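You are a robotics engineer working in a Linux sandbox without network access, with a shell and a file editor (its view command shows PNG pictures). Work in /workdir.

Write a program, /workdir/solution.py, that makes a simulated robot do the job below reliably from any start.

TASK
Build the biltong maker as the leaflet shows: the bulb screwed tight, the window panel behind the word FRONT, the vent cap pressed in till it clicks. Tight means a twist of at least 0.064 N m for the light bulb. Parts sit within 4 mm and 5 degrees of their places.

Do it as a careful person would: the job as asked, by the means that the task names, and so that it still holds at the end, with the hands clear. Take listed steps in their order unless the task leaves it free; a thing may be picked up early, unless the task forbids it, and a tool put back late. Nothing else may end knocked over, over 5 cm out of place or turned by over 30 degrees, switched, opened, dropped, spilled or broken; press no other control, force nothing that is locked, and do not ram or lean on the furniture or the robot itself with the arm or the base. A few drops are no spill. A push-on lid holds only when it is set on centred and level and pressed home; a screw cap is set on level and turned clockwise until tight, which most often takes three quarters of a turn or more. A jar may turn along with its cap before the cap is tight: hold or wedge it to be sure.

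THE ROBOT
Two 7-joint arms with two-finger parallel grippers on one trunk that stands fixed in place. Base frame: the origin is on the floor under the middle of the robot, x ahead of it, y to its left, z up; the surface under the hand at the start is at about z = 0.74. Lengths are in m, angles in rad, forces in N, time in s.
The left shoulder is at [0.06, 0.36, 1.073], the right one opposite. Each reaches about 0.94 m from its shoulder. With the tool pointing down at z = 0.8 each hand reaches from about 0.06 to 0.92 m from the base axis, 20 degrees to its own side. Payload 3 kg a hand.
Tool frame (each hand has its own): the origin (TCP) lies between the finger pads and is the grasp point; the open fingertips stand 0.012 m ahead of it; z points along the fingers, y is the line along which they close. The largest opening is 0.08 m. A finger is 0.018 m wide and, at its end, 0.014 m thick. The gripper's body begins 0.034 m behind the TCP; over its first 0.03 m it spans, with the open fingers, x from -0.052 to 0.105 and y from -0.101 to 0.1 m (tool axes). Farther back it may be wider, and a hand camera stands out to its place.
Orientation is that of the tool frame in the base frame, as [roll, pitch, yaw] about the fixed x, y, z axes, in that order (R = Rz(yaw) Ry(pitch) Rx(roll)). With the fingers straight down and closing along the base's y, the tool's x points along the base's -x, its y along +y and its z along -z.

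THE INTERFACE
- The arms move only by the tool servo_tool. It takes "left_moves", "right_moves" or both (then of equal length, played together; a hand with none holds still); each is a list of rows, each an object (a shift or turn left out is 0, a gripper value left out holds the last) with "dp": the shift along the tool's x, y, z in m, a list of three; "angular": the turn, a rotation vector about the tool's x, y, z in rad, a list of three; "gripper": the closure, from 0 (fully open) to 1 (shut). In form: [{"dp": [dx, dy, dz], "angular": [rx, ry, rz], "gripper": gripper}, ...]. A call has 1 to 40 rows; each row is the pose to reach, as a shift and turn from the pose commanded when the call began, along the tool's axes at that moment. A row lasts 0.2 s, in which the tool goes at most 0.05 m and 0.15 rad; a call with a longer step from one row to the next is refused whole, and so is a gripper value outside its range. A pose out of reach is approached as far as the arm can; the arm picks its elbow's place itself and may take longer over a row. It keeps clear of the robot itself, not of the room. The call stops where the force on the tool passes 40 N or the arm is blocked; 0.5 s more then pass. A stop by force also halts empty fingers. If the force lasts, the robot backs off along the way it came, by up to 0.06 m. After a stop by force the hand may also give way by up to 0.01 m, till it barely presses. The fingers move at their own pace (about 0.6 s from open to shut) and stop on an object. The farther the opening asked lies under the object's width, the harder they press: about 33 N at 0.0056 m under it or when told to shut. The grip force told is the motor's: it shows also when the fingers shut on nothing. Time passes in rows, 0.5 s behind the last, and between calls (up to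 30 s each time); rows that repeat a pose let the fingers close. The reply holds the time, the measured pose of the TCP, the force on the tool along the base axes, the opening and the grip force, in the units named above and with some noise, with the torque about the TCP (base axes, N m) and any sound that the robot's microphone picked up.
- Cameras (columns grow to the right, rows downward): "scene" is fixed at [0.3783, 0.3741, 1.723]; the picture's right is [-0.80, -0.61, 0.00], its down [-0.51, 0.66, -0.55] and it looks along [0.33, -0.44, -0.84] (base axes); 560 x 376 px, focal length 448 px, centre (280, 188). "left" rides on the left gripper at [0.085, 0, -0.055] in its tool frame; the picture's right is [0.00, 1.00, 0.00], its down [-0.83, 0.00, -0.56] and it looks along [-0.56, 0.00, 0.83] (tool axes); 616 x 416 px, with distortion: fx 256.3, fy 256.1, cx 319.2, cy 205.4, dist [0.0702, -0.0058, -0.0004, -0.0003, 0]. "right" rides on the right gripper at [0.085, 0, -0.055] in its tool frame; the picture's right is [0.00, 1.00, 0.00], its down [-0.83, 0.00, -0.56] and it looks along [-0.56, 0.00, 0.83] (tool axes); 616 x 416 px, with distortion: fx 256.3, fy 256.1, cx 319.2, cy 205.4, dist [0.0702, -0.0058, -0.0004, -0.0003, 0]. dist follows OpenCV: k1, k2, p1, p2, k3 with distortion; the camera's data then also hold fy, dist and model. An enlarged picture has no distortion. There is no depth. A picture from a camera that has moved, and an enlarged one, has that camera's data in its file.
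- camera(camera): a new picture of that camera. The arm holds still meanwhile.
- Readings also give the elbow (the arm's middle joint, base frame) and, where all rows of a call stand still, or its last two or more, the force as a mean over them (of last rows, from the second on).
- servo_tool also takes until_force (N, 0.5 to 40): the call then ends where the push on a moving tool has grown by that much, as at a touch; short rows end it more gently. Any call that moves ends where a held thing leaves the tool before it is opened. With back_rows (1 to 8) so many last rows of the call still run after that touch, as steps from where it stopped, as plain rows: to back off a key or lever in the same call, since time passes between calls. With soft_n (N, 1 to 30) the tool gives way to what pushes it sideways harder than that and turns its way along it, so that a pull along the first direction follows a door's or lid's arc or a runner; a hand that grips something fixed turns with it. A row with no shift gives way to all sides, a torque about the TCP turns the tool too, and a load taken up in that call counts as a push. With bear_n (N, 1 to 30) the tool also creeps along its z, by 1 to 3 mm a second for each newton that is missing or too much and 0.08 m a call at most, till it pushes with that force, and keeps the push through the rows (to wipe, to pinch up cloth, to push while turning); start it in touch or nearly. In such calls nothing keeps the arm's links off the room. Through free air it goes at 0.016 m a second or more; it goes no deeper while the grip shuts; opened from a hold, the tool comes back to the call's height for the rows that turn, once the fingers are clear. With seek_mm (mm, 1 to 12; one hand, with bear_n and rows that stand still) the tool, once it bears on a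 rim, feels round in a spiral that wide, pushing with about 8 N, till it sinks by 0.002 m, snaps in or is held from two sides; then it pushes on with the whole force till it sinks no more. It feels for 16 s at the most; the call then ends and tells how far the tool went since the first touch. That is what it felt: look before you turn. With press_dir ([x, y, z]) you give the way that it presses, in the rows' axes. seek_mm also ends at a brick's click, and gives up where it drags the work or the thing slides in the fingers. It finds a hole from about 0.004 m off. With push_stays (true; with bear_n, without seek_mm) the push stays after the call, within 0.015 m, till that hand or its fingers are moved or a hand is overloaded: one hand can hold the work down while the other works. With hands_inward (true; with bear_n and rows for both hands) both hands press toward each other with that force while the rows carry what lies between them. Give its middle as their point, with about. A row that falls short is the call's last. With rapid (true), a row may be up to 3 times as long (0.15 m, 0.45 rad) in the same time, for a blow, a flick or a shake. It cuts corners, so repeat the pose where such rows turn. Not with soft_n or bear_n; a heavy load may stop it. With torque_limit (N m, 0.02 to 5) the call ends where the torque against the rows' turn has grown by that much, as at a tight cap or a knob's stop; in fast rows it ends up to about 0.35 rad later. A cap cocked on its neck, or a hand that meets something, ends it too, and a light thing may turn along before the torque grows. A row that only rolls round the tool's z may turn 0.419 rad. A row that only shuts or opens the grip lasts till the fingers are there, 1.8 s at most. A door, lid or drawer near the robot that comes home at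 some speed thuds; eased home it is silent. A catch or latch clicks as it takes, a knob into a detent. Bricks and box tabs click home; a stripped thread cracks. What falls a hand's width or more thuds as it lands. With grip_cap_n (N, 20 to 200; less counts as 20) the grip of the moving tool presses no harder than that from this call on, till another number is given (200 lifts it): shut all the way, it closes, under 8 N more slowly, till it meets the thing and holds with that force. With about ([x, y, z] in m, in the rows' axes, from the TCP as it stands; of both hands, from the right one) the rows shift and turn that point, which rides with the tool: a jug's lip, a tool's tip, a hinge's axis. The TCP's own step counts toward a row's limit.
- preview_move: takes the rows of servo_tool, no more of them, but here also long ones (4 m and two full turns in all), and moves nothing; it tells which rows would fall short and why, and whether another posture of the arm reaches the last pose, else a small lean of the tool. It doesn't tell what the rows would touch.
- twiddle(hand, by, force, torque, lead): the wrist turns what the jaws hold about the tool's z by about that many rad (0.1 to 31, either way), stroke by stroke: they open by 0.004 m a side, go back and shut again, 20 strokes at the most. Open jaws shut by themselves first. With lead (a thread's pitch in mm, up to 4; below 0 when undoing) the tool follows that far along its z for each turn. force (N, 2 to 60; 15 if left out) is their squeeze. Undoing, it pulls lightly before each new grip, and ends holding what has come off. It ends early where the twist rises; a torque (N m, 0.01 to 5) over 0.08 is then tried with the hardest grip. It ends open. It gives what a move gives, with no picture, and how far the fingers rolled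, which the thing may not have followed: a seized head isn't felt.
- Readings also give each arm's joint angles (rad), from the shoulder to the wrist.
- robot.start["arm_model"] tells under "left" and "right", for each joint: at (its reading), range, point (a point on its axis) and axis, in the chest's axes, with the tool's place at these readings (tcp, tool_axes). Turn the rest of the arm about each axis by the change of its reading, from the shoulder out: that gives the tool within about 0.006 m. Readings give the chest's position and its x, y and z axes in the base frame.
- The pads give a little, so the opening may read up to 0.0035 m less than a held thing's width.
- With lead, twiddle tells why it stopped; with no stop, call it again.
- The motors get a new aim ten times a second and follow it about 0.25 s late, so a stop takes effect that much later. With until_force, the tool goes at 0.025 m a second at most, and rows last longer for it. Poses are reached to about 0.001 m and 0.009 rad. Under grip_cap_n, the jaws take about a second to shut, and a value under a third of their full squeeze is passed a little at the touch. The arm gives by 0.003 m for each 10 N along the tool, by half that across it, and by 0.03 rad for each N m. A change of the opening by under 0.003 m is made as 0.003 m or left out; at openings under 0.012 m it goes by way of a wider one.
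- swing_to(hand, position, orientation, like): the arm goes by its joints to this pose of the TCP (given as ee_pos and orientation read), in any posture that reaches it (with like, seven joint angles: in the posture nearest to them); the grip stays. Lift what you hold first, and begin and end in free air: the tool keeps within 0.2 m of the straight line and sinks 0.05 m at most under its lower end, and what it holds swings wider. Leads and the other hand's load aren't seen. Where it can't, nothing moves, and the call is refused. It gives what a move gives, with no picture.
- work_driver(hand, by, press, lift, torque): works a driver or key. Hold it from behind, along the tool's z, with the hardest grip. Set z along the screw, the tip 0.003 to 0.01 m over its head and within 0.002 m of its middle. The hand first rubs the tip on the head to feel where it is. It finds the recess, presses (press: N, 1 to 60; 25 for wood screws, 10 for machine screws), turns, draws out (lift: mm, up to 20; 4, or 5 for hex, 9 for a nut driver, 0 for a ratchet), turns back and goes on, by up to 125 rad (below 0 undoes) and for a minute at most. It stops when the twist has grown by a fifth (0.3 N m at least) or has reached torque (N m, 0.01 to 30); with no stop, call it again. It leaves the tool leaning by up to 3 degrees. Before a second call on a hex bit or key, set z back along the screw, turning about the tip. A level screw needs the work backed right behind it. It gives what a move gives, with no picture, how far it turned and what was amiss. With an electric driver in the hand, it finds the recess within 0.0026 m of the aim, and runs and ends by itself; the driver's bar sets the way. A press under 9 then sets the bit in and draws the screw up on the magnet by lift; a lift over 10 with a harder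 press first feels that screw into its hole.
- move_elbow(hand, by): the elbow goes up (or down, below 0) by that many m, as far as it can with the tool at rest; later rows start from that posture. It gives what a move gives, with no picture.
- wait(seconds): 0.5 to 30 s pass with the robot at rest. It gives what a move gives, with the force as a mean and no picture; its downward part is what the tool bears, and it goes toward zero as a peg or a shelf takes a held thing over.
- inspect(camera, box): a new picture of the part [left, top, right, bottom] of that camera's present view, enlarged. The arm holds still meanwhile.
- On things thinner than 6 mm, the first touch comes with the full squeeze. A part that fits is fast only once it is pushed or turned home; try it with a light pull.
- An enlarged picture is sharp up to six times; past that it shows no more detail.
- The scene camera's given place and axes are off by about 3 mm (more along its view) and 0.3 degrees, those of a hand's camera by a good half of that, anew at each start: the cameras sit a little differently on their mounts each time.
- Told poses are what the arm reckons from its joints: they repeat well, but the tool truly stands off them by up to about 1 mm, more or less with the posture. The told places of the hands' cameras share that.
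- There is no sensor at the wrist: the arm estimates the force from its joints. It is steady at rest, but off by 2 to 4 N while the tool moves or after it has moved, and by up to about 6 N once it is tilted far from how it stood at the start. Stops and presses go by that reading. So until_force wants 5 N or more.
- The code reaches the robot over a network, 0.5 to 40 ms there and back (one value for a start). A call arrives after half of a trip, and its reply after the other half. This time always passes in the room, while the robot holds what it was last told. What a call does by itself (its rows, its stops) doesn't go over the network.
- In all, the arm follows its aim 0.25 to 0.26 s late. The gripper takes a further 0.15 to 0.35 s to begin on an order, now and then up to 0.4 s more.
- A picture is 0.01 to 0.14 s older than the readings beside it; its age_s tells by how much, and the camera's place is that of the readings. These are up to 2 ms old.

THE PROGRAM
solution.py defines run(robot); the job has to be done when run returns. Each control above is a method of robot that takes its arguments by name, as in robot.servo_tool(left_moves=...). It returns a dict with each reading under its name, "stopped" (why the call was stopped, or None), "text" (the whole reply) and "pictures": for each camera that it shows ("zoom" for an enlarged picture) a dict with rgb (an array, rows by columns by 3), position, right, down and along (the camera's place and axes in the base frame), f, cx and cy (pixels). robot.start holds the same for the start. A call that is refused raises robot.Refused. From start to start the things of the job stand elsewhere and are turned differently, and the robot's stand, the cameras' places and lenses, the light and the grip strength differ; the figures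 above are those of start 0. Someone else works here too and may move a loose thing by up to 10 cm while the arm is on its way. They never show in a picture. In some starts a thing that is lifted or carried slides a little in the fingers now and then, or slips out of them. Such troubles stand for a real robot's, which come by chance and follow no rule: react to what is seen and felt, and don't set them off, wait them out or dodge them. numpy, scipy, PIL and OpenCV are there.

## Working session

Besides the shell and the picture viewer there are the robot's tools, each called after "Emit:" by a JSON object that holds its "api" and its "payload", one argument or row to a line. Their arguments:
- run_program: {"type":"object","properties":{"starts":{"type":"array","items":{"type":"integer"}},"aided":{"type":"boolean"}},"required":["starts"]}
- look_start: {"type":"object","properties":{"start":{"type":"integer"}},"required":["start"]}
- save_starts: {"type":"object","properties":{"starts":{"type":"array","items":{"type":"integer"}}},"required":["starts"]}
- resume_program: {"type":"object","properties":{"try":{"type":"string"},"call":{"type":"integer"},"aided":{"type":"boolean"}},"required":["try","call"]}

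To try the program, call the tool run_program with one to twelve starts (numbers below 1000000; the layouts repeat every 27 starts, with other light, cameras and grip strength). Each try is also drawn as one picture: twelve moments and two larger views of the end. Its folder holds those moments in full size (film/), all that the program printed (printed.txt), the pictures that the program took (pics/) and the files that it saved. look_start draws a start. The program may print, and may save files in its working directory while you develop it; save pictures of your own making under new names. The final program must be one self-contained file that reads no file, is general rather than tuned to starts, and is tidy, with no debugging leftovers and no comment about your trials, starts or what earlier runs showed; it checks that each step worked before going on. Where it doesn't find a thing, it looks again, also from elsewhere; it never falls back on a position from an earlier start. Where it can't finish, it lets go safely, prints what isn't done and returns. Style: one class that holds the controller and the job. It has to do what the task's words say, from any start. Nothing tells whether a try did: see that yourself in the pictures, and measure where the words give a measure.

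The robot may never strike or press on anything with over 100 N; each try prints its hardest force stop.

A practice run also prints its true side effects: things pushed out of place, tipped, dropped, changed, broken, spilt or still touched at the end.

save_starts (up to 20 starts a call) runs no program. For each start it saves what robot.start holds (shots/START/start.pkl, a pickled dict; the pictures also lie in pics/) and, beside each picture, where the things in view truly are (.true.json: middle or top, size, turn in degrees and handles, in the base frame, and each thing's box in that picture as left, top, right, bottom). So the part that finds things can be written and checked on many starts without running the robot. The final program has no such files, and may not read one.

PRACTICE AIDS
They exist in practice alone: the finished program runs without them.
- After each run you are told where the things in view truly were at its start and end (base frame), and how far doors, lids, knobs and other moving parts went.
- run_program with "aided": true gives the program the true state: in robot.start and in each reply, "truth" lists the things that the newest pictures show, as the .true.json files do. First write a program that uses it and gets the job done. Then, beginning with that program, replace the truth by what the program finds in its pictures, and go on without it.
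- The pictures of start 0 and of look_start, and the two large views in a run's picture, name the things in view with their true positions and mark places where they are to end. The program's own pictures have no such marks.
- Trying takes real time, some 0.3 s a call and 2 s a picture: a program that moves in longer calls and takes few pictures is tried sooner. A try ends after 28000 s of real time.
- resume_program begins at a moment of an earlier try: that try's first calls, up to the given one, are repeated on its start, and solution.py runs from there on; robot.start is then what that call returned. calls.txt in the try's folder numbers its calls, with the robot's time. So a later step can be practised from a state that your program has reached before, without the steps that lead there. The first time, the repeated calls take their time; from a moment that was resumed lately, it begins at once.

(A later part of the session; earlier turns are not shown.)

```bash
cd /workdir && ls && wc -l src/*.py && cat src/00_head.py
```

```text
__pycache__
build.sh
dbg.py
devlib.py
e1.py
e10.py
e11.py
e12.py
e2.py
e3.py
e4.py
e5.py
e6.py
e7.py
e8.py
e9.py
ed.py
geo.py
lg.sh
lib.py
mk.sh
off.py
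pics
runs
sheet.py
shots
solution.py
src
start0
viz.py
w
  155 src/00_head.py
  185 src/10_shapes.py
  170 src/15_arm.py
  104 src/17_grips.py
  265 src/20_vision.py
  170 src/30_motion.py
  186 src/40_look.py
  132 src/50_handle.py
  193 src/60_job.py
   21 src/70_steps.py
    1 src/90_run.py
 1582 total
"""Builds the biltong maker: bulb, drip pan, four panels, three rods, lid and vent cap.

Parts are found by matching their shapes to pictures from the hand cameras. While one hand
holds a part over its place, the other looks at both, and the offset seen is taken out.
Lengths are in metres and angles in degrees unless a name says otherwise.
"""
from functools import cache
from itertools import product
from types import SimpleNamespace

import cv2
import numpy as np
from scipy.spatial.transform import Rotation

HANDS = ("left", "right")
OTHER = {"left": "right", "right": "left"}
SIDE = {"left": 1, "right": -1}

# The robot.
UPPER_ARM, FOREARM, WRIST_OFFSET, WRIST_TO_TCP = 0.3266, 0.3928, 0.088, 0.207
FOREARM_BEND = np.arctan2(0.0825, 0.384)
ROLL_INWARD, ROLL_OUTWARD = 209.0, 119.0
OPEN = 0.08
DOWN = np.diag([-1.0, 1.0, -1.0, 1.0])
CAMERA = np.array([[0, -0.8285, -0.56, 0.085], [1, 0, 0, 0], [0, -0.56, 0.8285, -0.055], [0, 0, 0, 1]])
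MOUNT_ERROR = np.r_[0.0015, 0.0015, 0.0025, np.radians([0.2, 0.2, 0.2])]
VIEW_ERROR = np.r_[0.0006, 0.0006, 0.0006, np.radians([0.06, 0.06, 0.06])]
PARK = {"left": (0.52, 0.33, 1.22), "right": (0.52, -0.45, 1.2)}
NEAREST = 0.45
WORKSPACE = ((0.42, 1.0), (-0.7, 0.5))
EASY_REACH = 0.755
BASE_PLAY = 0.041
STANDOFF = 0.07
MEETING = (0.54, 0.0, 0.85)
HANDOVER, FORBIDDEN = 0.6, 100.0

# How far a pose may be off, as a shift and a turn, and the least quality of a fit that counts.
ROUGHLY = (0.005, 0.005, 0.0007, 0.05, 0.05, 2.0)
NEARLY = (0.002, 0.002, 0.0007, 0.05, 0.05, 0.7)
STANDING = (0.003, 0.001, 0.0007, 1.5, 0.1, 0.2)
LEANING = (0.0004, 0.0004, 0.0004, 1.2, 0.02, 0.05)
HELD = (0.0013, 0.001, 0.0013, 0.6, 0.8, 0.6)
SLID = (0.006, 0.0015, 0.006, 1.5, 4.0, 1.5)
SET_DOWN = (0.002, 0.002, 0.003, 2.0, 2.0, 0.7)
FOUND = 0.25

# The kit.
PANELS = ("back", "window", "gauze")
TABLE = 0.74
BASE_TOP, GROOVE_FLOOR, UPRIGHT_TOP, PEG_TOP, SOCKET_TOP = 0.036, 0.012, 0.118, 0.128, 0.058
GROOVE_X, GROOVE_Y = 0.06775, 0.10775
PANEL_HEIGHT, PANEL_HALF, WIDE_HALF, GAUZE_HALF = 0.235, 0.0045, 0.1115, 0.062
LEDGE_OUT, NOTCH_FLOOR, TOOTH_TOP, NOTCH_PITCH = 0.0155, 0.213, 0.223, 0.035
SLOT_PITCH, SLOT_FLOOR = 0.052, 0.008
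ROD_RADIUS, ROD_HALF, ROD_ON_REST = 0.006, 0.1015, 0.02
LID_RIM, LID_TOP, COLLAR_TOP, COLLAR_RADIUS = 0.009, 0.018, 0.036, 0.027
LID_INNER = np.array([0.073, 0.113])
CAP_SPIGOT, CAP_TOP, CAP_RADIUS = 0.010, 0.024, 0.026
BULB_CENTRE, BULB_RADIUS = 0.0495, 0.0225
PAN_TOP = 0.018
BOX_TOP = GROOVE_FLOOR + PANEL_HEIGHT


def shift(x=0.0, y=0.0, z=0.0):
    pose = np.eye(4)
    pose[:3, 3] = x, y, z
    return pose


def turn(axis, degrees):
    pose = np.eye(4)
    pose[:3, :3] = Rotation.from_euler(axis, degrees, degrees=True).as_matrix()
    return pose


def about(point, motion):
    """The motion, made about the given point instead of the origin."""
    return shift(*point) @ motion @ shift(*-np.asarray(point))


def twist(vector):
    """The pose of six numbers: a shift and a rotation vector in radians."""
    pose = shift(*vector[:3])
    pose[:3, :3] = Rotation.from_rotvec(vector[3:]).as_matrix()
    return pose


def untwist(pose):
    return np.r_[pose[:3, 3], Rotation.from_matrix(pose[:3, :3]).as_rotvec()]


def inverse(pose):
    return np.linalg.inv(pose)


def apply(pose, points):
    return np.asarray(points, float) @ pose[:3, :3].T + pose[:3, 3]


def unit(vectors):
    return vectors / np.maximum(np.linalg.norm(vectors, axis=-1, keepdims=True), 1e-12)


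def dot(a, b):
    return np.sum(a * b, axis=-1)


def wrap(degrees, period=360.0):
    return (degrees + period / 2) % period - period / 2


def heading(pose):
    return np.degrees(np.arctan2(pose[1, 0], pose[0, 0]))


def tool(position, yaw=0.0, tilt=0.0, roll=0.0):
    """A tool pose: fingers down, then tilted toward the heading yaw, the camera trailing."""
    return shift(*position) @ turn("z", yaw) @ turn("x", roll) @ turn("y", -tilt) @ DOWN


def sight_line(azimuth, elevation):
    """The direction in which one looks down at something from this elevation."""
    yaw, dip = np.radians(azimuth), np.radians(elevation)
    return np.stack([np.cos(yaw) * np.cos(dip), np.sin(yaw) * np.cos(dip), -np.sin(dip)], -1)


def box(x, y, z):
    """A box as its lowest and highest corner; a single number stands for a range about zero."""
    return np.array([(-a, a) if np.isscalar(a) else sorted(a) for a in (x, y, z)], float).T


def box_edges(corners):
    low, high = corners
    edges = []
    for axis in range(3):
        for pick in product((low, high), repeat=2):
            ends = np.array([low, high])
            for other, corner in zip(((axis + 1) % 3, (axis + 2) % 3), pick):
                ends[:, other] = corner[other]
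            if high[axis] > low[axis] and not any(np.array_equal(ends, e) for e in edges):
                edges.append(ends)
    return edges


def box_skin(corners, step):
    """Points on the surface of a box, about step apart."""
    axes = [np.linspace(a, b, int(np.ceil((b - a) / step)) + 1) for a, b in corners.T]
    grid = np.stack(np.meshgrid(*axes), -1).reshape(-1, 3)
    return grid[((grid == corners[0]) | (grid == corners[1])).any(1)]


def disc_boxes(radius, z):
    """Boxes that fill most of an upright cylinder."""
    return [box(radius * np.cos(a), radius * np.sin(a), z) for a in np.radians([20, 45, 70])]
```

```bash
cd /workdir && cat src/10_shapes.py src/15_arm.py
```

```text
def outline(x, y, z):
    return box_edges(box(x, y, (z, z)))


def circle(radius, z, count=24):
    angles = np.linspace(0, 2 * np.pi, count, endpoint=False)
    return np.c_[radius * np.cos(angles), radius * np.sin(angles), np.full(count, z)]


def ring(radius, z, count=24):
    """A circle as tangents, each touching it in its middle."""
    corners = circle(radius / np.cos(np.pi / count), z, count)
    return list(np.stack([corners, np.roll(corners, 1, 0)], 1))


def dots(x, y, z, step=0.025):
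    """Points that cover a level rectangle or line."""
    return box_skin(box(x, y, (z, z)), step)


def border(x, y, z, step=0.025):
    return np.unique(np.vstack([box_skin(edge, step) for edge in outline(x, y, z)]), axis=0)


def pieces(edges, longest=0.022):
    """The edges, cut into short pieces."""
    cut = []
    for start, end in edges:
        stops = np.linspace(start, end, int(np.ceil(np.linalg.norm(end - start) / longest)) + 1)
        cut += zip(stops[:-1], stops[1:])
    return np.array(cut).reshape(-1, 2, 3)


def shape(boxes, edges=(), marks=(), tubes=(), balls=(), period=180):
    """What is known of a kind of thing, about the middle of its foot.

    boxes fill it; edges, tubes (two ends and a radius) and balls give the lines that a picture
    of it shows; marks are sets of points with the colour that they show from above; period is
    the turn about the vertical after which it looks the same.
    """
    skin = np.vstack([box_skin(corners, 0.03) for corners in boxes])
    return SimpleNamespace(boxes=np.array(boxes), skin=skin, pieces=pieces(edges), marks=marks,
                           tubes=tubes, balls=balls, period=period)


def base_shape():
    body, gap = box(0.085, 0.125, (0, BASE_TOP)), (GROOVE_FLOOR, BASE_TOP)
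    boxes = [box(0.085, 0.125, (0, GROOVE_FLOOR)), box(0.0625, 0.1025, gap),
             *disc_boxes(0.016, (BASE_TOP, SOCKET_TOP))]
    edges = (box_edges(body) + outline(0.073, 0.113, BASE_TOP) + outline(0.0625, 0.1025, BASE_TOP)
             + ring(0.0155, SOCKET_TOP, 12))
    for side in (1, -1):
        across = (side * 0.0603, side * 0.0721)
        upright = box(0.059, across, (BASE_TOP, UPRIGHT_TOP))
        boxes += [upright, box((side * 0.073, side * 0.085), 0.125, gap),
                  box(0.073, (side * 0.113, side * 0.125), gap)]
        boxes += [box((end * 0.051, end * 0.059), across, (UPRIGHT_TOP, PEG_TOP))
                  for end in (1, -1)]
        edges += box_edges(upright)
    marks = [("wood", border(0.079, 0.119, BASE_TOP)), ("dark", border(GROOVE_X, GROOVE_Y, 0.034)),
             ("white", circle(0.012, SOCKET_TOP, 8)), ("wood", circle(0.035, BASE_TOP, 8)),
             ("table", border(0.1, 0.14, 0))]
    return shape(boxes, edges, marks)


def wide_shape():
    body = box(WIDE_HALF, PANEL_HALF, (0, PANEL_HEIGHT))
    return shape([body], box_edges(body))


def gauze_shape():
    body = box(GAUZE_HALF, PANEL_HALF, (0, PANEL_HEIGHT))
    ledge = box(0.052, (PANEL_HALF, LEDGE_OUT), (0.203, NOTCH_FLOOR))
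    teeth = [box((side * near, side * far), (PANEL_HALF, LEDGE_OUT), (NOTCH_FLOOR, TOOTH_TOP))
             for side in (1, -1) for near, far in ((0.007, 0.028), (0.042, 0.052))]
    edges = box_edges(body) + [e for e in box_edges(ledge) if e[0, 2] < NOTCH_FLOOR]
    edges += [e for tooth in teeth for e in box_edges(tooth) if e[1, 2] > NOTCH_FLOOR]
    return shape([body, ledge, *teeth], edges, period=360)


def holder_shape():
    slots = SLOT_PITCH * (np.arange(4) - 1.5)
    walls = np.r_[-0.1, np.c_[slots - 0.00525, slots + 0.00525].ravel(), 0.1].reshape(-1, 2)
    boxes = [box(0.113, wall, (0, BASE_TOP)) for wall in walls]
    boxes += [box((end * 0.113, end * 0.123), 0.1, (0, BASE_TOP)) for end in (1, -1)]
    edges = box_edges(box(0.123, 0.1, (0, BASE_TOP)))
    for slot in slots:
        edges += outline(0.113, (slot - 0.00525, slot + 0.00525), BASE_TOP)
    tops = np.vstack([dots(0.05, (slot, slot), SLOT_FLOOR + PANEL_HEIGHT) for slot in slots])
    marks = [("solid", border(0.113, 0.09, BASE_TOP)), ("solid", tops),
             ("table", border(0.138, 0.115, 0))]
    return shape(boxes, edges, marks)


def lid_shape():
    body = box(0.085, 0.125, (0, LID_TOP))
    edges = (box_edges(body) + ring(COLLAR_RADIUS - 0.0005, COLLAR_TOP, 16)
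             + ring(0.0234, COLLAR_TOP, 16))
    marks = [("wood", border(0.075, 0.115, LID_TOP)), ("wood", border(0.045, 0.06, LID_TOP)),
             ("plain", circle(0.025, COLLAR_TOP, 12)), ("table", border(0.097, 0.137, 0))]
    return shape([body, *disc_boxes(COLLAR_RADIUS, (LID_TOP, COLLAR_TOP))], edges, marks)


def pan_shape():
    edges = [edge * np.where(edge[0] != edge[1], 0.88, 1)
             for edge in outline(0.0495, 0.0995, PAN_TOP) + outline(0.0493, 0.0993, 0.001)]
    marks = [("plain", dots(0.03, 0.08, 0.01)), ("plain", border(0.043, 0.092, PAN_TOP)),
             ("table", border(0.06, 0.11, 0.01))]
    return shape([box(0.05, 0.1, (0, PAN_TOP))], edges, marks)


def bulb_shape():
    boxes = [*disc_boxes(0.016, (0.034, 0.065)), box(0.005, 0.005, (0, 0.034))]
    marks = [("white", circle(0.008, BULB_CENTRE, 4)), ("white", circle(0.017, BULB_CENTRE, 8)),
             ("tinted", circle(0.032, BULB_CENTRE, 12))]
    return shape(boxes, marks=marks, balls=[((0, 0, BULB_CENTRE), BULB_RADIUS)],
                 tubes=[((0, 0, 0.002), (0, 0, 0.018), 0.007)], period=0)


def cap_shape():
    boxes = [*disc_boxes(CAP_RADIUS, (CAP_SPIGOT, CAP_TOP)), *disc_boxes(0.021, (0, CAP_SPIGOT))]
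    edges = ring(CAP_RADIUS - 0.0005, CAP_TOP - 0.0005, 20) + ring(CAP_RADIUS, CAP_SPIGOT, 20)
    marks = [("grey", circle(0.01, CAP_TOP, 4)), ("grey", circle(0.021, CAP_TOP, 10)),
             ("tinted", circle(0.035, CAP_SPIGOT, 12))]
    return shape(boxes, edges, marks, period=0,
                 tubes=[((0, 0, CAP_SPIGOT), (0, 0, CAP_TOP - 0.002), CAP_RADIUS)])


def rod_shape():
    """Unlike the other shapes, a rod is given about its centre."""
    ends = [edge[:, [0, 2, 1]] for side in (1, -1) for edge in ring(0.0055, side * ROD_HALF, 10)]
    beside = np.array(list(product((-0.014, 0.014), (-0.094, -0.086, 0.086, 0.094), [0])))
    tips = np.array([(0, y, 0) for y in (-0.096, -0.086, 0.086, 0.096)])
    marks = [("wood", dots((0, 0), 0.08, 0, 0.015)), ("wood", tips), ("table", beside),
             ("table", np.array([(0, 0.11, 0), (0, -0.11, 0)]))]
    return shape([box(0.0045, ROD_HALF, 0.0045)], ends, marks,
                 tubes=[((0, -ROD_HALF, 0), (0, ROD_HALF, 0), ROD_RADIUS)])


def rest_shape():
    boxes, edges = [box(0.04, 0.064, (0, 0.003))], outline(0.04, 0.064, 0.003)
    for side in (1, -1):
        across = (side * 0.064, side * 0.076)
        boxes.append(box(0.048, across, (0, 0.014)))
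        edges += box_edges(box(0.048, across, (0, 0.018)))
    marks = [("wood", dots(0.034, 0.068, 0.006, 0.017)), ("table", dots((0.05, 0.05), 0.05, 0)),
             ("table", dots((-0.05, -0.05), 0.05, 0)), ("table", border(0.06, 0.088, 0))]
    return shape(boxes, edges, marks)


def hand_boxes(width):
    """The hand in its tool frame, with the fingers this far apart: five boxes, then the fingers'."""
    boxes = [box(0.018, 0.102, (-0.105, -0.034)), box((-0.052, -0.03), 0.016, (-0.081, -0.045)),
             box((0.076, 0.108), 0.013, (-0.082, -0.05)), box((0.03, 0.076), 0.005, (-0.098, -0.068)),
             box(0.04, 0.04, (-0.2, -0.105))]
    for side in (1, -1):
        inner = side * width / 2
        boxes += [box(0.009, (inner, inner + side * 0.014), (-0.006, 0.012)),
                  box(0.009, (inner + side * 0.006, inner + side * 0.017), (-0.011, -0.006)),
                  box(0.0095, (inner + side * 0.01, inner + side * 0.02), (-0.016, -0.011)),
                  box(0.0105, (inner + side * 0.014, inner + side * 0.025), (-0.034, -0.016))]
    return np.array(boxes)


SHAPES = {
    "base": base_shape(), "holder": holder_shape(), "lid": lid_shape(), "pan": pan_shape(),
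    "bulb": bulb_shape(), "cap": cap_shape(), "rod": rod_shape(), "rest": rest_shape(),
    "back": wide_shape(), "window": wide_shape(), "gauze": gauze_shape(),
}


def skin_of(*items):
    return np.vstack([apply(item.pose, item.shape.skin) for item in items])


def thing(kind, pose):
    """A thing on the table.

    While it is held, pivot is the tool's pose in the thing's frame. Once it is built in, seat is
    its proper pose in the base's frame.
    """
    return SimpleNamespace(kind=kind, shape=SHAPES[kind], pose=pose, pivot=np.eye(4), quality=0.0,
                           seat=None)


def tool_angles(hand, pose):
    """A tool pose as position, yaw, roll and tilt, the yaw wound as this hand's wrist allows."""
    yaw, roll, pitch = Rotation.from_matrix((pose @ DOWN)[:3, :3]).as_euler("ZXY", degrees=True)
    middle = -60 * SIDE[hand]
    return np.r_[pose[:3, 3], middle + wrap(yaw - middle), roll, -pitch]


def tool_poses(values):
    poses = np.tile(np.eye(4), (len(values), 1, 1))
    poses[:, :3, :3] = Rotation.from_euler("ZXY", values[:, 3:] * (1, 1, -1), degrees=True).as_matrix()
    poses[:, :3, 3] = values[:, :3]
    return poses @ DOWN


def leg_length(start, end):
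    """The length of a leg between two sets of tool angles, a turn of 2 degrees counting as 1 cm."""
    return max(np.linalg.norm(end[:3] - start[:3]), np.abs(end[3:] - start[3:]).sum() / 200)


def path_through(stops, step, ease=False):
    """Tool poses along straight legs, a step apart at most; with ease, each leg starts and ends slowly."""
    values = []
    for start, end in zip(stops[:-1], stops[1:]):
        steps = leg_length(start, end) / step
        share = np.linspace(0, 1, int(np.ceil(steps)) + 1)[1:]
        if ease:
            speed = np.minimum(1, np.arange(1, np.ceil(steps) + 3) / 3)
            speed = np.minimum(speed, speed[::-1])
            share = np.cumsum(speed) / speed.sum()
        values += list(start + share[:, None] * (end - start))
    return tool_poses(np.array(values or stops[-1:]))


def ways_between(start, end):
    """Ways to try between two sets of tool angles: plain ones by their length, then detours."""
    ways = [[start, end]]
    for height, inward in product(np.arange(0.85, 1.33, 0.04), (1.2, 0.7, 0.62, 0.54)):
        rise = [np.r_[stop[:2], max(stop[2], height), stop[3:]] for stop in (start, end)]
        near = [np.r_[min(stop[0], inward), stop[1:]] for stop in rise]
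        ways += [[start, near[0], end], [start, near[1], end], [start, *near, end],
                 [start, rise[0], *near, rise[1], end],
                 [start, rise[0], np.r_[near[0][:3], end[3:]], rise[1], end],
                 [start, rise[0], np.r_[near[1][:3], start[3:]], rise[1], end]]
    distinct = {}
    for way in ways:
        way = [way[0], *(b for a, b in zip(way, way[1:]) if leg_length(a, b) > 1e-6)]
        distinct[np.round(way, 3).tobytes()] = way
    random, detours = np.random.default_rng(0), []
    for _ in range(300):
        shares = np.sort(random.random((2, 6)), axis=0)
        swerves = random.normal(size=(2, 6)) * (0.05, 0.07, 0.06, 15, 0, 10) + (0, 0, 0.03, 0, 0, 0)
        detours.append([start, *(start + shares * (end - start) + swerves), end])

    def length(way):
        return sum(map(leg_length, way, way[1:])) + 0.04 * len(way)

    return sorted(distinct.values(), key=length) + sorted(detours, key=length)


def angle_between(a, b):
    return np.degrees(np.arccos(np.clip(dot(a, b), -1, 1)))


def frames(origins, x_axes, z_axes):
    poses = np.tile(np.eye(4), (len(origins), 1, 1))
    x_axes = unit(x_axes - dot(x_axes, z_axes)[:, None] * z_axes)
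    poses[:, :3] = np.stack([x_axes, np.cross(z_axes, x_axes), z_axes, origins], -1)
    return poses


def arm_links(hand, shoulder, poses):
    """For each tool pose, with the elbow up: the arm's reach to spare, and where its links are.

    The room left in the wrist joints counts as reach too, at two millimetres a degree.
    """
    pointing = poses[:, :3, 2]
    knuckle = poses[:, :3, 3] - WRIST_TO_TCP * pointing
    forearm = unit(knuckle - shoulder)
    for _ in range(3):
        outward = unit(forearm - dot(forearm, pointing)[:, None] * pointing)
        wrist = knuckle - WRIST_OFFSET * outward
        span = np.linalg.norm(wrist - shoulder, axis=1)
        along = unit(wrist - shoulder)
        up = unit((0, 0, 1) - along[:, 2:] * along)
        lift = np.arccos(np.clip((UPPER_ARM ** 2 + span ** 2 - FOREARM ** 2) / (2 * UPPER_ARM * span), -1, 1))
        elbow = shoulder + UPPER_ARM * (np.cos(lift)[:, None] * along + np.sin(lift)[:, None] * up)
        slope = FOREARM_BEND - np.arcsin(UPPER_ARM * np.sin(lift) / FOREARM)
        forearm = np.cos(slope)[:, None] * along + np.sin(slope)[:, None] * up
    bend = angle_between(forearm, pointing)
    swivel = angle_between(np.cross(outward, pointing), np.cross(up, along))
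    roll = np.degrees(np.arctan2(dot(outward, poses[:, :3, 1]), -dot(outward, poses[:, :3, 0])))
    roll = wrap(roll * SIDE[hand] - (ROLL_INWARD - ROLL_OUTWARD) / 2)
    room = np.minimum.reduce([bend - 5, 170 - bend, 110 - swivel,
                              (ROLL_INWARD + ROLL_OUTWARD) / 2 - 8 - np.abs(roll)])
    spare = np.minimum.reduce([UPPER_ARM + FOREARM - span, span - 0.28, room / 500])
    return spare, link_boxes(hand, elbow, wrist, knuckle, up, pointing)


def link_boxes(hand, elbow, wrist, knuckle, up, pointing):
    """The wrist and the forearm, each as its poses and its boxes; both bulge to the inner side."""
    bulge = np.array([-0.06, 0.125]) * SIDE[hand]
    wrist_boxes = [box((-0.1, 0.05), 0.06, (-0.085, 0.055)), box((-0.145, -0.035), bulge, 0.055)]
    arm_boxes = [box(0.06, bulge, (-FOREARM, 0)), box(0.06, 0.115, (-FOREARM - 0.06, 0.07 - FOREARM))]
    return [(frames(knuckle, knuckle - wrist, pointing), np.array(wrist_boxes)),
            (frames(wrist, up, unit(wrist - elbow)), np.array(arm_boxes))]


def linkage(model, angles):
    """At these joint angles: the tool's pose, a point on each joint's axis, and those axes."""
    pose, points, axes = model["chest"], [], []
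    for point, axis, angle in zip(model["point"], model["axis"], angles - model["at"]):
        points.append(apply(pose, point))
        axes.append(pose[:3, :3] @ axis)
        pose = pose @ about(point, twist(np.r_[0, 0, 0, np.multiply(axis, angle)]))
    tip = shift(*model["tcp"])
    tip[:3, :3] = np.transpose(model["tool_axes"])
    return pose @ tip, np.array(points), np.array(axes)


def links_along(hand, model, angles, poses):
    """Where the links go as the tool moves on from the first pose: the joints turn as little as may be."""
    angles, places = np.array(angles), []
    offset = inverse(poses[0]) @ linkage(model, angles)[0]
    for goal in poses @ offset:
        for _ in range(2):
            pose, points, axes = linkage(model, angles)
            rates = np.vstack([np.cross(axes, pose[:3, 3] - points).T, axes.T])
            miss = np.r_[goal[:3, 3] - pose[:3, 3], untwist(goal @ inverse(pose))[3:]]
            angles += rates.T @ np.linalg.solve(rates @ rates.T + 1e-4 * np.eye(6), miss)
            angles = np.clip(angles, *np.transpose(model["range"]))
        knuckle = pose[:3, 3] - WRIST_TO_TCP * pose[:3, 2]
        places.append((points[3], points[5], knuckle, np.cross(points[5] - points[3], axes[3]), pose[:3, 2]))
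    return link_boxes(hand, *np.swapaxes(places, 0, 1))


def separation(poses, boxes, item):
    """How far boxes, carried by each of the poses, keep from a thing; negative when they overlap."""
    relative = inverse(item.pose) @ poses
    own = relative[:, :3, :3].transpose(0, 2, 1)
    fixed = np.broadcast_to(np.eye(3), own.shape)
    crossed = np.cross(own[:, :, None], fixed[:, None]).reshape(-1, 9, 3)
    crossed[np.linalg.norm(crossed, axis=-1) < 1e-4] = (0, 0, 1)
    axes = np.concatenate([fixed, own, unit(crossed)], 1).transpose(0, 2, 1)
    turned = own @ axes
    theirs = item.shape.boxes
    apart = ((boxes.mean(1) @ turned + relative[:, None, :3, 3] @ axes)[:, :, None]
             - (theirs.mean(1) @ axes)[:, None])
    sizes = ((np.ptp(boxes, axis=1) @ np.abs(turned))[:, :, None]
             + (np.ptp(theirs, axis=1) @ np.abs(axes))[:, None]) / 2
    return (np.abs(apart) - sizes).max(-1).min((1, 2))


def clearance(poses, boxes, things):
    """How far boxes, carried by each of the poses, keep from all the things, up to 5 cm."""
    gaps = np.full(len(poses), 0.05)
    corners = boxes.reshape(-1, 3)
    middles = poses[:, :3] @ np.r_[(corners.min(0) + corners.max(0)) / 2, 1]
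    for item in things:
        local, theirs = apply(inverse(item.pose), middles), item.shape.boxes.reshape(-1, 3)
        away = np.linalg.norm(local - np.clip(local, theirs.min(0), theirs.max(0)), axis=1)
        near = away < np.linalg.norm(np.ptp(corners, axis=0)) / 2 + 0.05
        if near.any():
            gaps[near] = np.minimum(gaps[near], separation(poses[near], boxes, item))
    return gaps


def obstacle(pose, *boxes):
    return SimpleNamespace(kind="obstacle", pose=pose, shape=SimpleNamespace(boxes=np.array(boxes)))
```

```bash
cd /workdir && cat src/17_grips.py src/30_motion.py
```

```text
def handling(grips, width, spins, force=100, play=0.012):
    """How a kind of part is handled.

    grips are tool poses in the part's frame, each with a cost; the camera may be on either side.
    width is the part's width between the pads, and play how much wider the fingers open for it.
    spins are the motions after which the part fits its seat as before.
    """
    poses = [pose @ turn("z", side) for pose, _ in grips for side in (0, 180)]
    costs = [cost + extra for _, cost in grips for extra in (0, 0.02)]
    return SimpleNamespace(grips=np.array(poses), costs=np.array(costs), width=width,
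                           opening=width + play, spins=np.array(spins), force=force)


def turns(axis, step):
    return [turn(axis, angle) for angle in range(0, 360, step)]


def wide_handling():
    grips = [(end @ tool((-offset, 0, PANEL_HEIGHT - depth), tilt=tilt), 4 * offset + 40 * (0.016 - depth))
             for end, offset, depth, tilt
             in product(turns("z", 180), (0.001, 0.05, 0.095), (0.01, 0.016), (0, 15, 30, 45))]
    return handling(grips, 2 * PANEL_HALF, turns("z", 180))


def gauze_handling():
    """A gauze panel is held over one of the teeth on its ledge."""
    middle = shift(y=(LEDGE_OUT - PANEL_HALF) / 2)
    grips = [(middle @ end @ tool((-offset, 0, height), tilt=tilt),
              4 * abs(offset) + 20 * (height - 0.214) + tilt / 500)
             for end, offset, height, tilt
             in product(turns("z", 180), (-0.0175, 0.0175, 0.045), (0.214, 0.219), range(0, 61, 15))]
    return handling(grips, LEDGE_OUT + PANEL_HALF, [np.eye(4)])


def round_handling(height, radius, tilts, spins, **options):
    grips = [(tool((0, 0, height + tilt * 0.0001), yaw, tilt), tilt / 60)
             for yaw, tilt in product(range(0, 360, 30), tilts)]
    return handling(grips, 2 * radius, spins, **options)


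def pan_handling():
    grips = [(side @ tool((-0.0495, along, PAN_TOP), yaw=90), 10 * abs(along))
             for side, along in product(turns("z", 180), (0, 0.03, -0.03))]
    return handling(grips, 0.003, turns("z", 180), play=0.018)


def rod_handling():
    """A rod is round, so the hand may lean to either side of it, and differently in its seat."""
    grips = [(end @ turn("y", roll) @ tool((0, -offset, rise), 90, tilt),
              6 * offset + tilt / 100 + abs(roll) / 100 + 30 * (rise - 0.004))
             for end, roll, (offset, tilt), rise
             in product(turns("z", 180), (0, 10, -10), ((0, 0), (0.03, 0), (0.06, 0), (0.09, 0), (0, 25), (0.09, 25)),
                        (0.004, 0.008))]
    spins = [turn("y", roll) @ end for roll in (0, 10, -10, 20, -20) for end in turns("z", 180)]
    return handling(grips, 2 * ROD_RADIUS, spins, play=0.006)


def base_handling():
    grips = [(tool((0, side * 0.0662, UPRIGHT_TOP - 0.012), tilt=tilt), tilt / 100)
             for side, tilt in product((1, -1), (0, 20))]
    return handling(grips, 0.012, [np.eye(4)])


HANDLING = {
    "bulb": round_handling(BULB_CENTRE + 0.008, BULB_RADIUS, [0], turns("z", 30), force=20),
    "cap": round_handling(CAP_SPIGOT + 0.013, CAP_RADIUS, (0, 15, 30), turns("z", 30), play=0.02),
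    "lid": round_handling(LID_TOP + 0.0135, COLLAR_RADIUS, (0, 12, 24), turns("z", 180), play=0.02),
    "back": wide_handling(), "window": wide_handling(), "gauze": gauze_handling(),
    "pan": pan_handling(), "rod": rod_handling(), "base": base_handling(),
}


@cache
def pair_costs(kind):
    """For each two grips on a kind of part, the cost of one hand passing it to the other."""
    how = HANDLING[kind]
    if kind not in PANELS:
        return np.full((len(how.grips),) * 2, np.inf)
    boxes = np.array([*hand_boxes(how.opening + 0.02), box(0.068, 0.068, (-0.3, -0.125))])
    gaps = np.array([separation(how.grips, boxes, obstacle(grip, *boxes)) for grip in how.grips])
    return HANDOVER + how.costs + shortfall(gaps - 0.012, 0.015)


def lifting(item):
    """The poses by which a part leaves its place: a panel goes up and along its slot."""
    if item.kind not in PANELS:
        return np.array([shift(z=0.05) @ item.pose])
    back = -0.07 * np.sign(item.pose[0, 0])
    return item.pose @ np.array([shift(z=0.04), shift(back, 0, PANEL_HEIGHT + 0.015)])


def edge_first(seat, edge, tilt, depth, back, snug):
    """The poses that take a part into a seat of this depth, leading with the given point.

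    Tilted, and set back from the wall, the part dips that point into the seat. It then goes snug
    up to the wall, which leaves all the play to its other end, and is levelled.
    """
    toward, up = unit(np.multiply(edge, (1, 1, 0))), np.array([0, 0, 1])
    dipped = about(edge, twist(np.r_[0, 0, 0, np.radians(tilt) * np.cross(up, toward)]))
    stops = [(-back, depth + 0.004), (-back, depth - 0.005), (snug, depth - 0.005)]
    poses = [seat @ shift(*(along * toward + height * up)) for along, height in stops]
    return [*(pose @ dipped for pose in poses), poses[-1]]


def wide_seat(end):
    """The seat of the back panel (1) or the window (-1) in the base's frame."""
    return shift(end * GROOVE_X, 0, GROOVE_FLOOR) @ turn("z", -90 * end)


def gauze_seat(end):
    return shift(0, end * GROOVE_Y, GROOVE_FLOOR) @ turn("z", 90 + 90 * end)


def rod_seat(notch):
    return shift(notch * NOTCH_PITCH, 0, GROOVE_FLOOR + NOTCH_FLOOR + ROD_RADIUS)


def walls(base_pose):
    """The room that the four panels will take, with some to spare."""
    return obstacle(base_pose, *(corners for side in (1, -1) for corners in (
        box((side * 0.063, side * 0.082), 0.122, (0, BOX_TOP)),
        box(0.082, (side * 0.09, side * 0.122), (0, BOX_TOP)))))


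def shortfall(value, enough):
    """A cost that is nothing at enough, one at zero and forbidding below zero."""
    return np.clip(1 - value / enough, 0, None) ** 2 + FORBIDDEN * (value < 0)


class Builder:
    """The robot's controller, what it knows of the table, and the steps of the job."""

    def __init__(self, robot):
        self.robot, self.now = robot, robot.start
        chest = shift(*self.now["chest position"])
        chest[:3, :3] = np.transpose(self.now["chest axes"])
        self.models = {hand: {**self.now["arm_model"][hand], "chest": chest} for hand in HANDS}
        self.shoulders = {hand: apply(chest, self.models[hand]["point"][0]) for hand in HANDS}
        self.lenses = self.now["pictures"]
        self.mounts = {hand: np.eye(4) for hand in HANDS}
        self.held = dict.fromkeys(HANDS)
        self.room = [obstacle(np.eye(4), box((0.4, 2), 2, (0, TABLE)))]
        self.things = []
        self.base = None
        self.views = []

    # Moving

    def call(self, name, **arguments):
        reply = getattr(self.robot, name)(**arguments)
        self.now = {**self.now, **reply}
        for hand, item in self.held.items():
            if item:
                item.pose = self.pose(hand) @ inverse(item.pivot)
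        return reply

    def pose(self, hand):
        return shift(*self.now[hand + "_ee_pos"]) @ turn("xyz", np.degrees(self.now[hand + "_orientation"]))

    def width(self, hand):
        return self.now[hand + "_width"]

    def others(self, *items):
        return [other for other in self.things if not any(other is item for item in items)]

    def arm(self, hand):
        """The hand and its arm where they are, as obstacles."""
        return [obstacle(self.pose(hand), *hand_boxes(self.width(hand))),
                *(obstacle(poses[0], *boxes) for poses, boxes in self.links(hand, self.pose(hand)[None]))]

    def links(self, hand, path):
        return links_along(hand, self.models[hand], self.now[hand + "_joint angles"], path)

    def margins(self, hand, poses, width, things, load=None):
        """For each tool pose: the reach to spare, the arm's clearance, and that of fingers and load."""
        spare, links = arm_links(hand, self.shoulders[hand], poses)
        things, boxes = things + self.room, hand_boxes(width)
        body = [clearance(poses, boxes[:5], things)]
        body += [clearance(places, corners, things) for places, corners in links]
        tip = clearance(poses, boxes[5:], things)
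        if load:
            tip = np.minimum(tip, clearance(poses @ inverse(load.pivot), load.shape.boxes, things))
        return spare, np.min(body, axis=0), tip

    def follow(self, hand, path, width=None, **options):
        """Sends the tool through the poses, one to a row, and tells whether it got through."""
        grip = {} if width is None else {"gripper": float(np.clip(1 - width / OPEN, 0, 1))}
        for first in range(0, len(path), 40):
            steps = [untwist(inverse(self.pose(hand)) @ pose) for pose in path[first:first + 40]]
            rows = [{"dp": step[:3].tolist(), "angular": step[3:].tolist(), **grip} for step in steps]
            self.call("servo_tool", **{hand + "_moves": rows}, **options)
            self.check_hold(hand)
            if self.now["stopped"]:
                return False
        return True

    def check_hold(self, hand):
        item = self.held[hand]
        if item and self.width(hand) < 0.6 * item.gripped - 0.0002:
            self.held[hand], item.pivot = None, np.eye(4)
            raise RuntimeError(f"the {item.kind} slipped out of the fingers")

    def move(self, hand, *goals, step=None, **options):
        """Moves the tool straight from goal to goal."""
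        stops = [tool_angles(hand, pose) for pose in (self.pose(hand), *goals)]
        step = step or (0.022 if self.held[hand] else 0.038)
        return self.follow(hand, path_through(stops, step, ease=True), **options)

    def set_width(self, hand, width):
        closure = float(np.clip(1 - width / OPEN, 0, 1))
        self.call("servo_tool", **{hand + "_moves": [{"gripper": closure}, {}]})

    def route(self, hand, goal, things):
        """The poses to pass on a clear way to the goal, and how far it is from being clear."""
        ways = ways_between(tool_angles(hand, self.pose(hand)), tool_angles(hand, goal))
        best = None
        for way in ways:
            path = np.concatenate([self.pose(hand)[None], path_through(way, 0.02)])
            ramp = 0.004 * np.arange(len(path)) - 0.003
            lack = 0
            margins = self.margins(hand, path, self.width(hand), things, self.held[hand])
            for values, enough in zip(margins, (0.012, 0.018, 0.018)):
                wanted = np.minimum(enough, np.minimum(values[0] + ramp, values[-1] + ramp[::-1]))
                lack = max(lack, (wanted - values).max())
            if best is None or lack < best[1]:
                for places, boxes in self.links(hand, path):
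                    gaps = clearance(places, boxes, things + self.room)
                    wanted = np.minimum(gaps[0] + ramp, max(gaps[-1], 0.012) + ramp[::-1])
                    lack = max(lack, (np.minimum(wanted, 0.018) - gaps).max())
            if best is None or lack < best[1]:
                best = tool_poses(np.array(way[1:] or way)), lack
            if lack <= 0:
                break
        return best

    def travel(self, hand, goal):
        """Takes the tool to the goal by a clear way, parking the other hand if that is in the way."""
        other, things = OTHER[hand], self.others(self.held[hand])
        if not self.held[other] and not self.parked(other) and self.crosses(hand, goal, things):
            self.park(other)
        self.go(hand, goal, things)

    def crosses(self, hand, goal, things):
        """Whether the way to the goal leads close by the other arm."""
        stops = [tool_angles(hand, pose) for pose in (self.pose(hand), *self.route(hand, goal, things)[0])]
        path, load = path_through(stops, 0.03), self.held[hand]
        _, *alone = self.margins(hand, path, OPEN, [], load)
        _, *beside = self.margins(hand, path, OPEN, self.arm(OTHER[hand]), load)
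        return (np.array(beside) < np.minimum(alone, 0.03)).any()

    def go(self, hand, goal, things):
        goals, lack = self.route(hand, goal, things + self.arm(OTHER[hand]))
        if lack > 0.01:
            raise RuntimeError(f"the {hand} hand finds no clear way")
        self.move(hand, *goals)
        miss = untwist(inverse(goal) @ self.pose(hand))
        if np.linalg.norm(miss[:3]) > 0.01 or np.linalg.norm(miss[3:]) > 0.08:
            raise RuntimeError(f"the {hand} hand fell short of its goal")

    def parked(self, hand):
        return np.linalg.norm(self.pose(hand)[:3, 3] - PARK[hand]) < 0.02

    def park(self, hand):
        self.go(hand, tool(PARK[hand]), self.things)
        self.raise_elbow(hand)

    def raise_elbow(self, hand):
        """Brings the elbow back on top, from where it drifts as the tool goes about."""
        model = self.models[hand]
        _, points, axes = linkage(model, np.array(self.now[hand + "_joint angles"]))
        if abs(axes[3, 2]) > 0.1:
            self.call("move_elbow", hand=hand, by=0.15)
```

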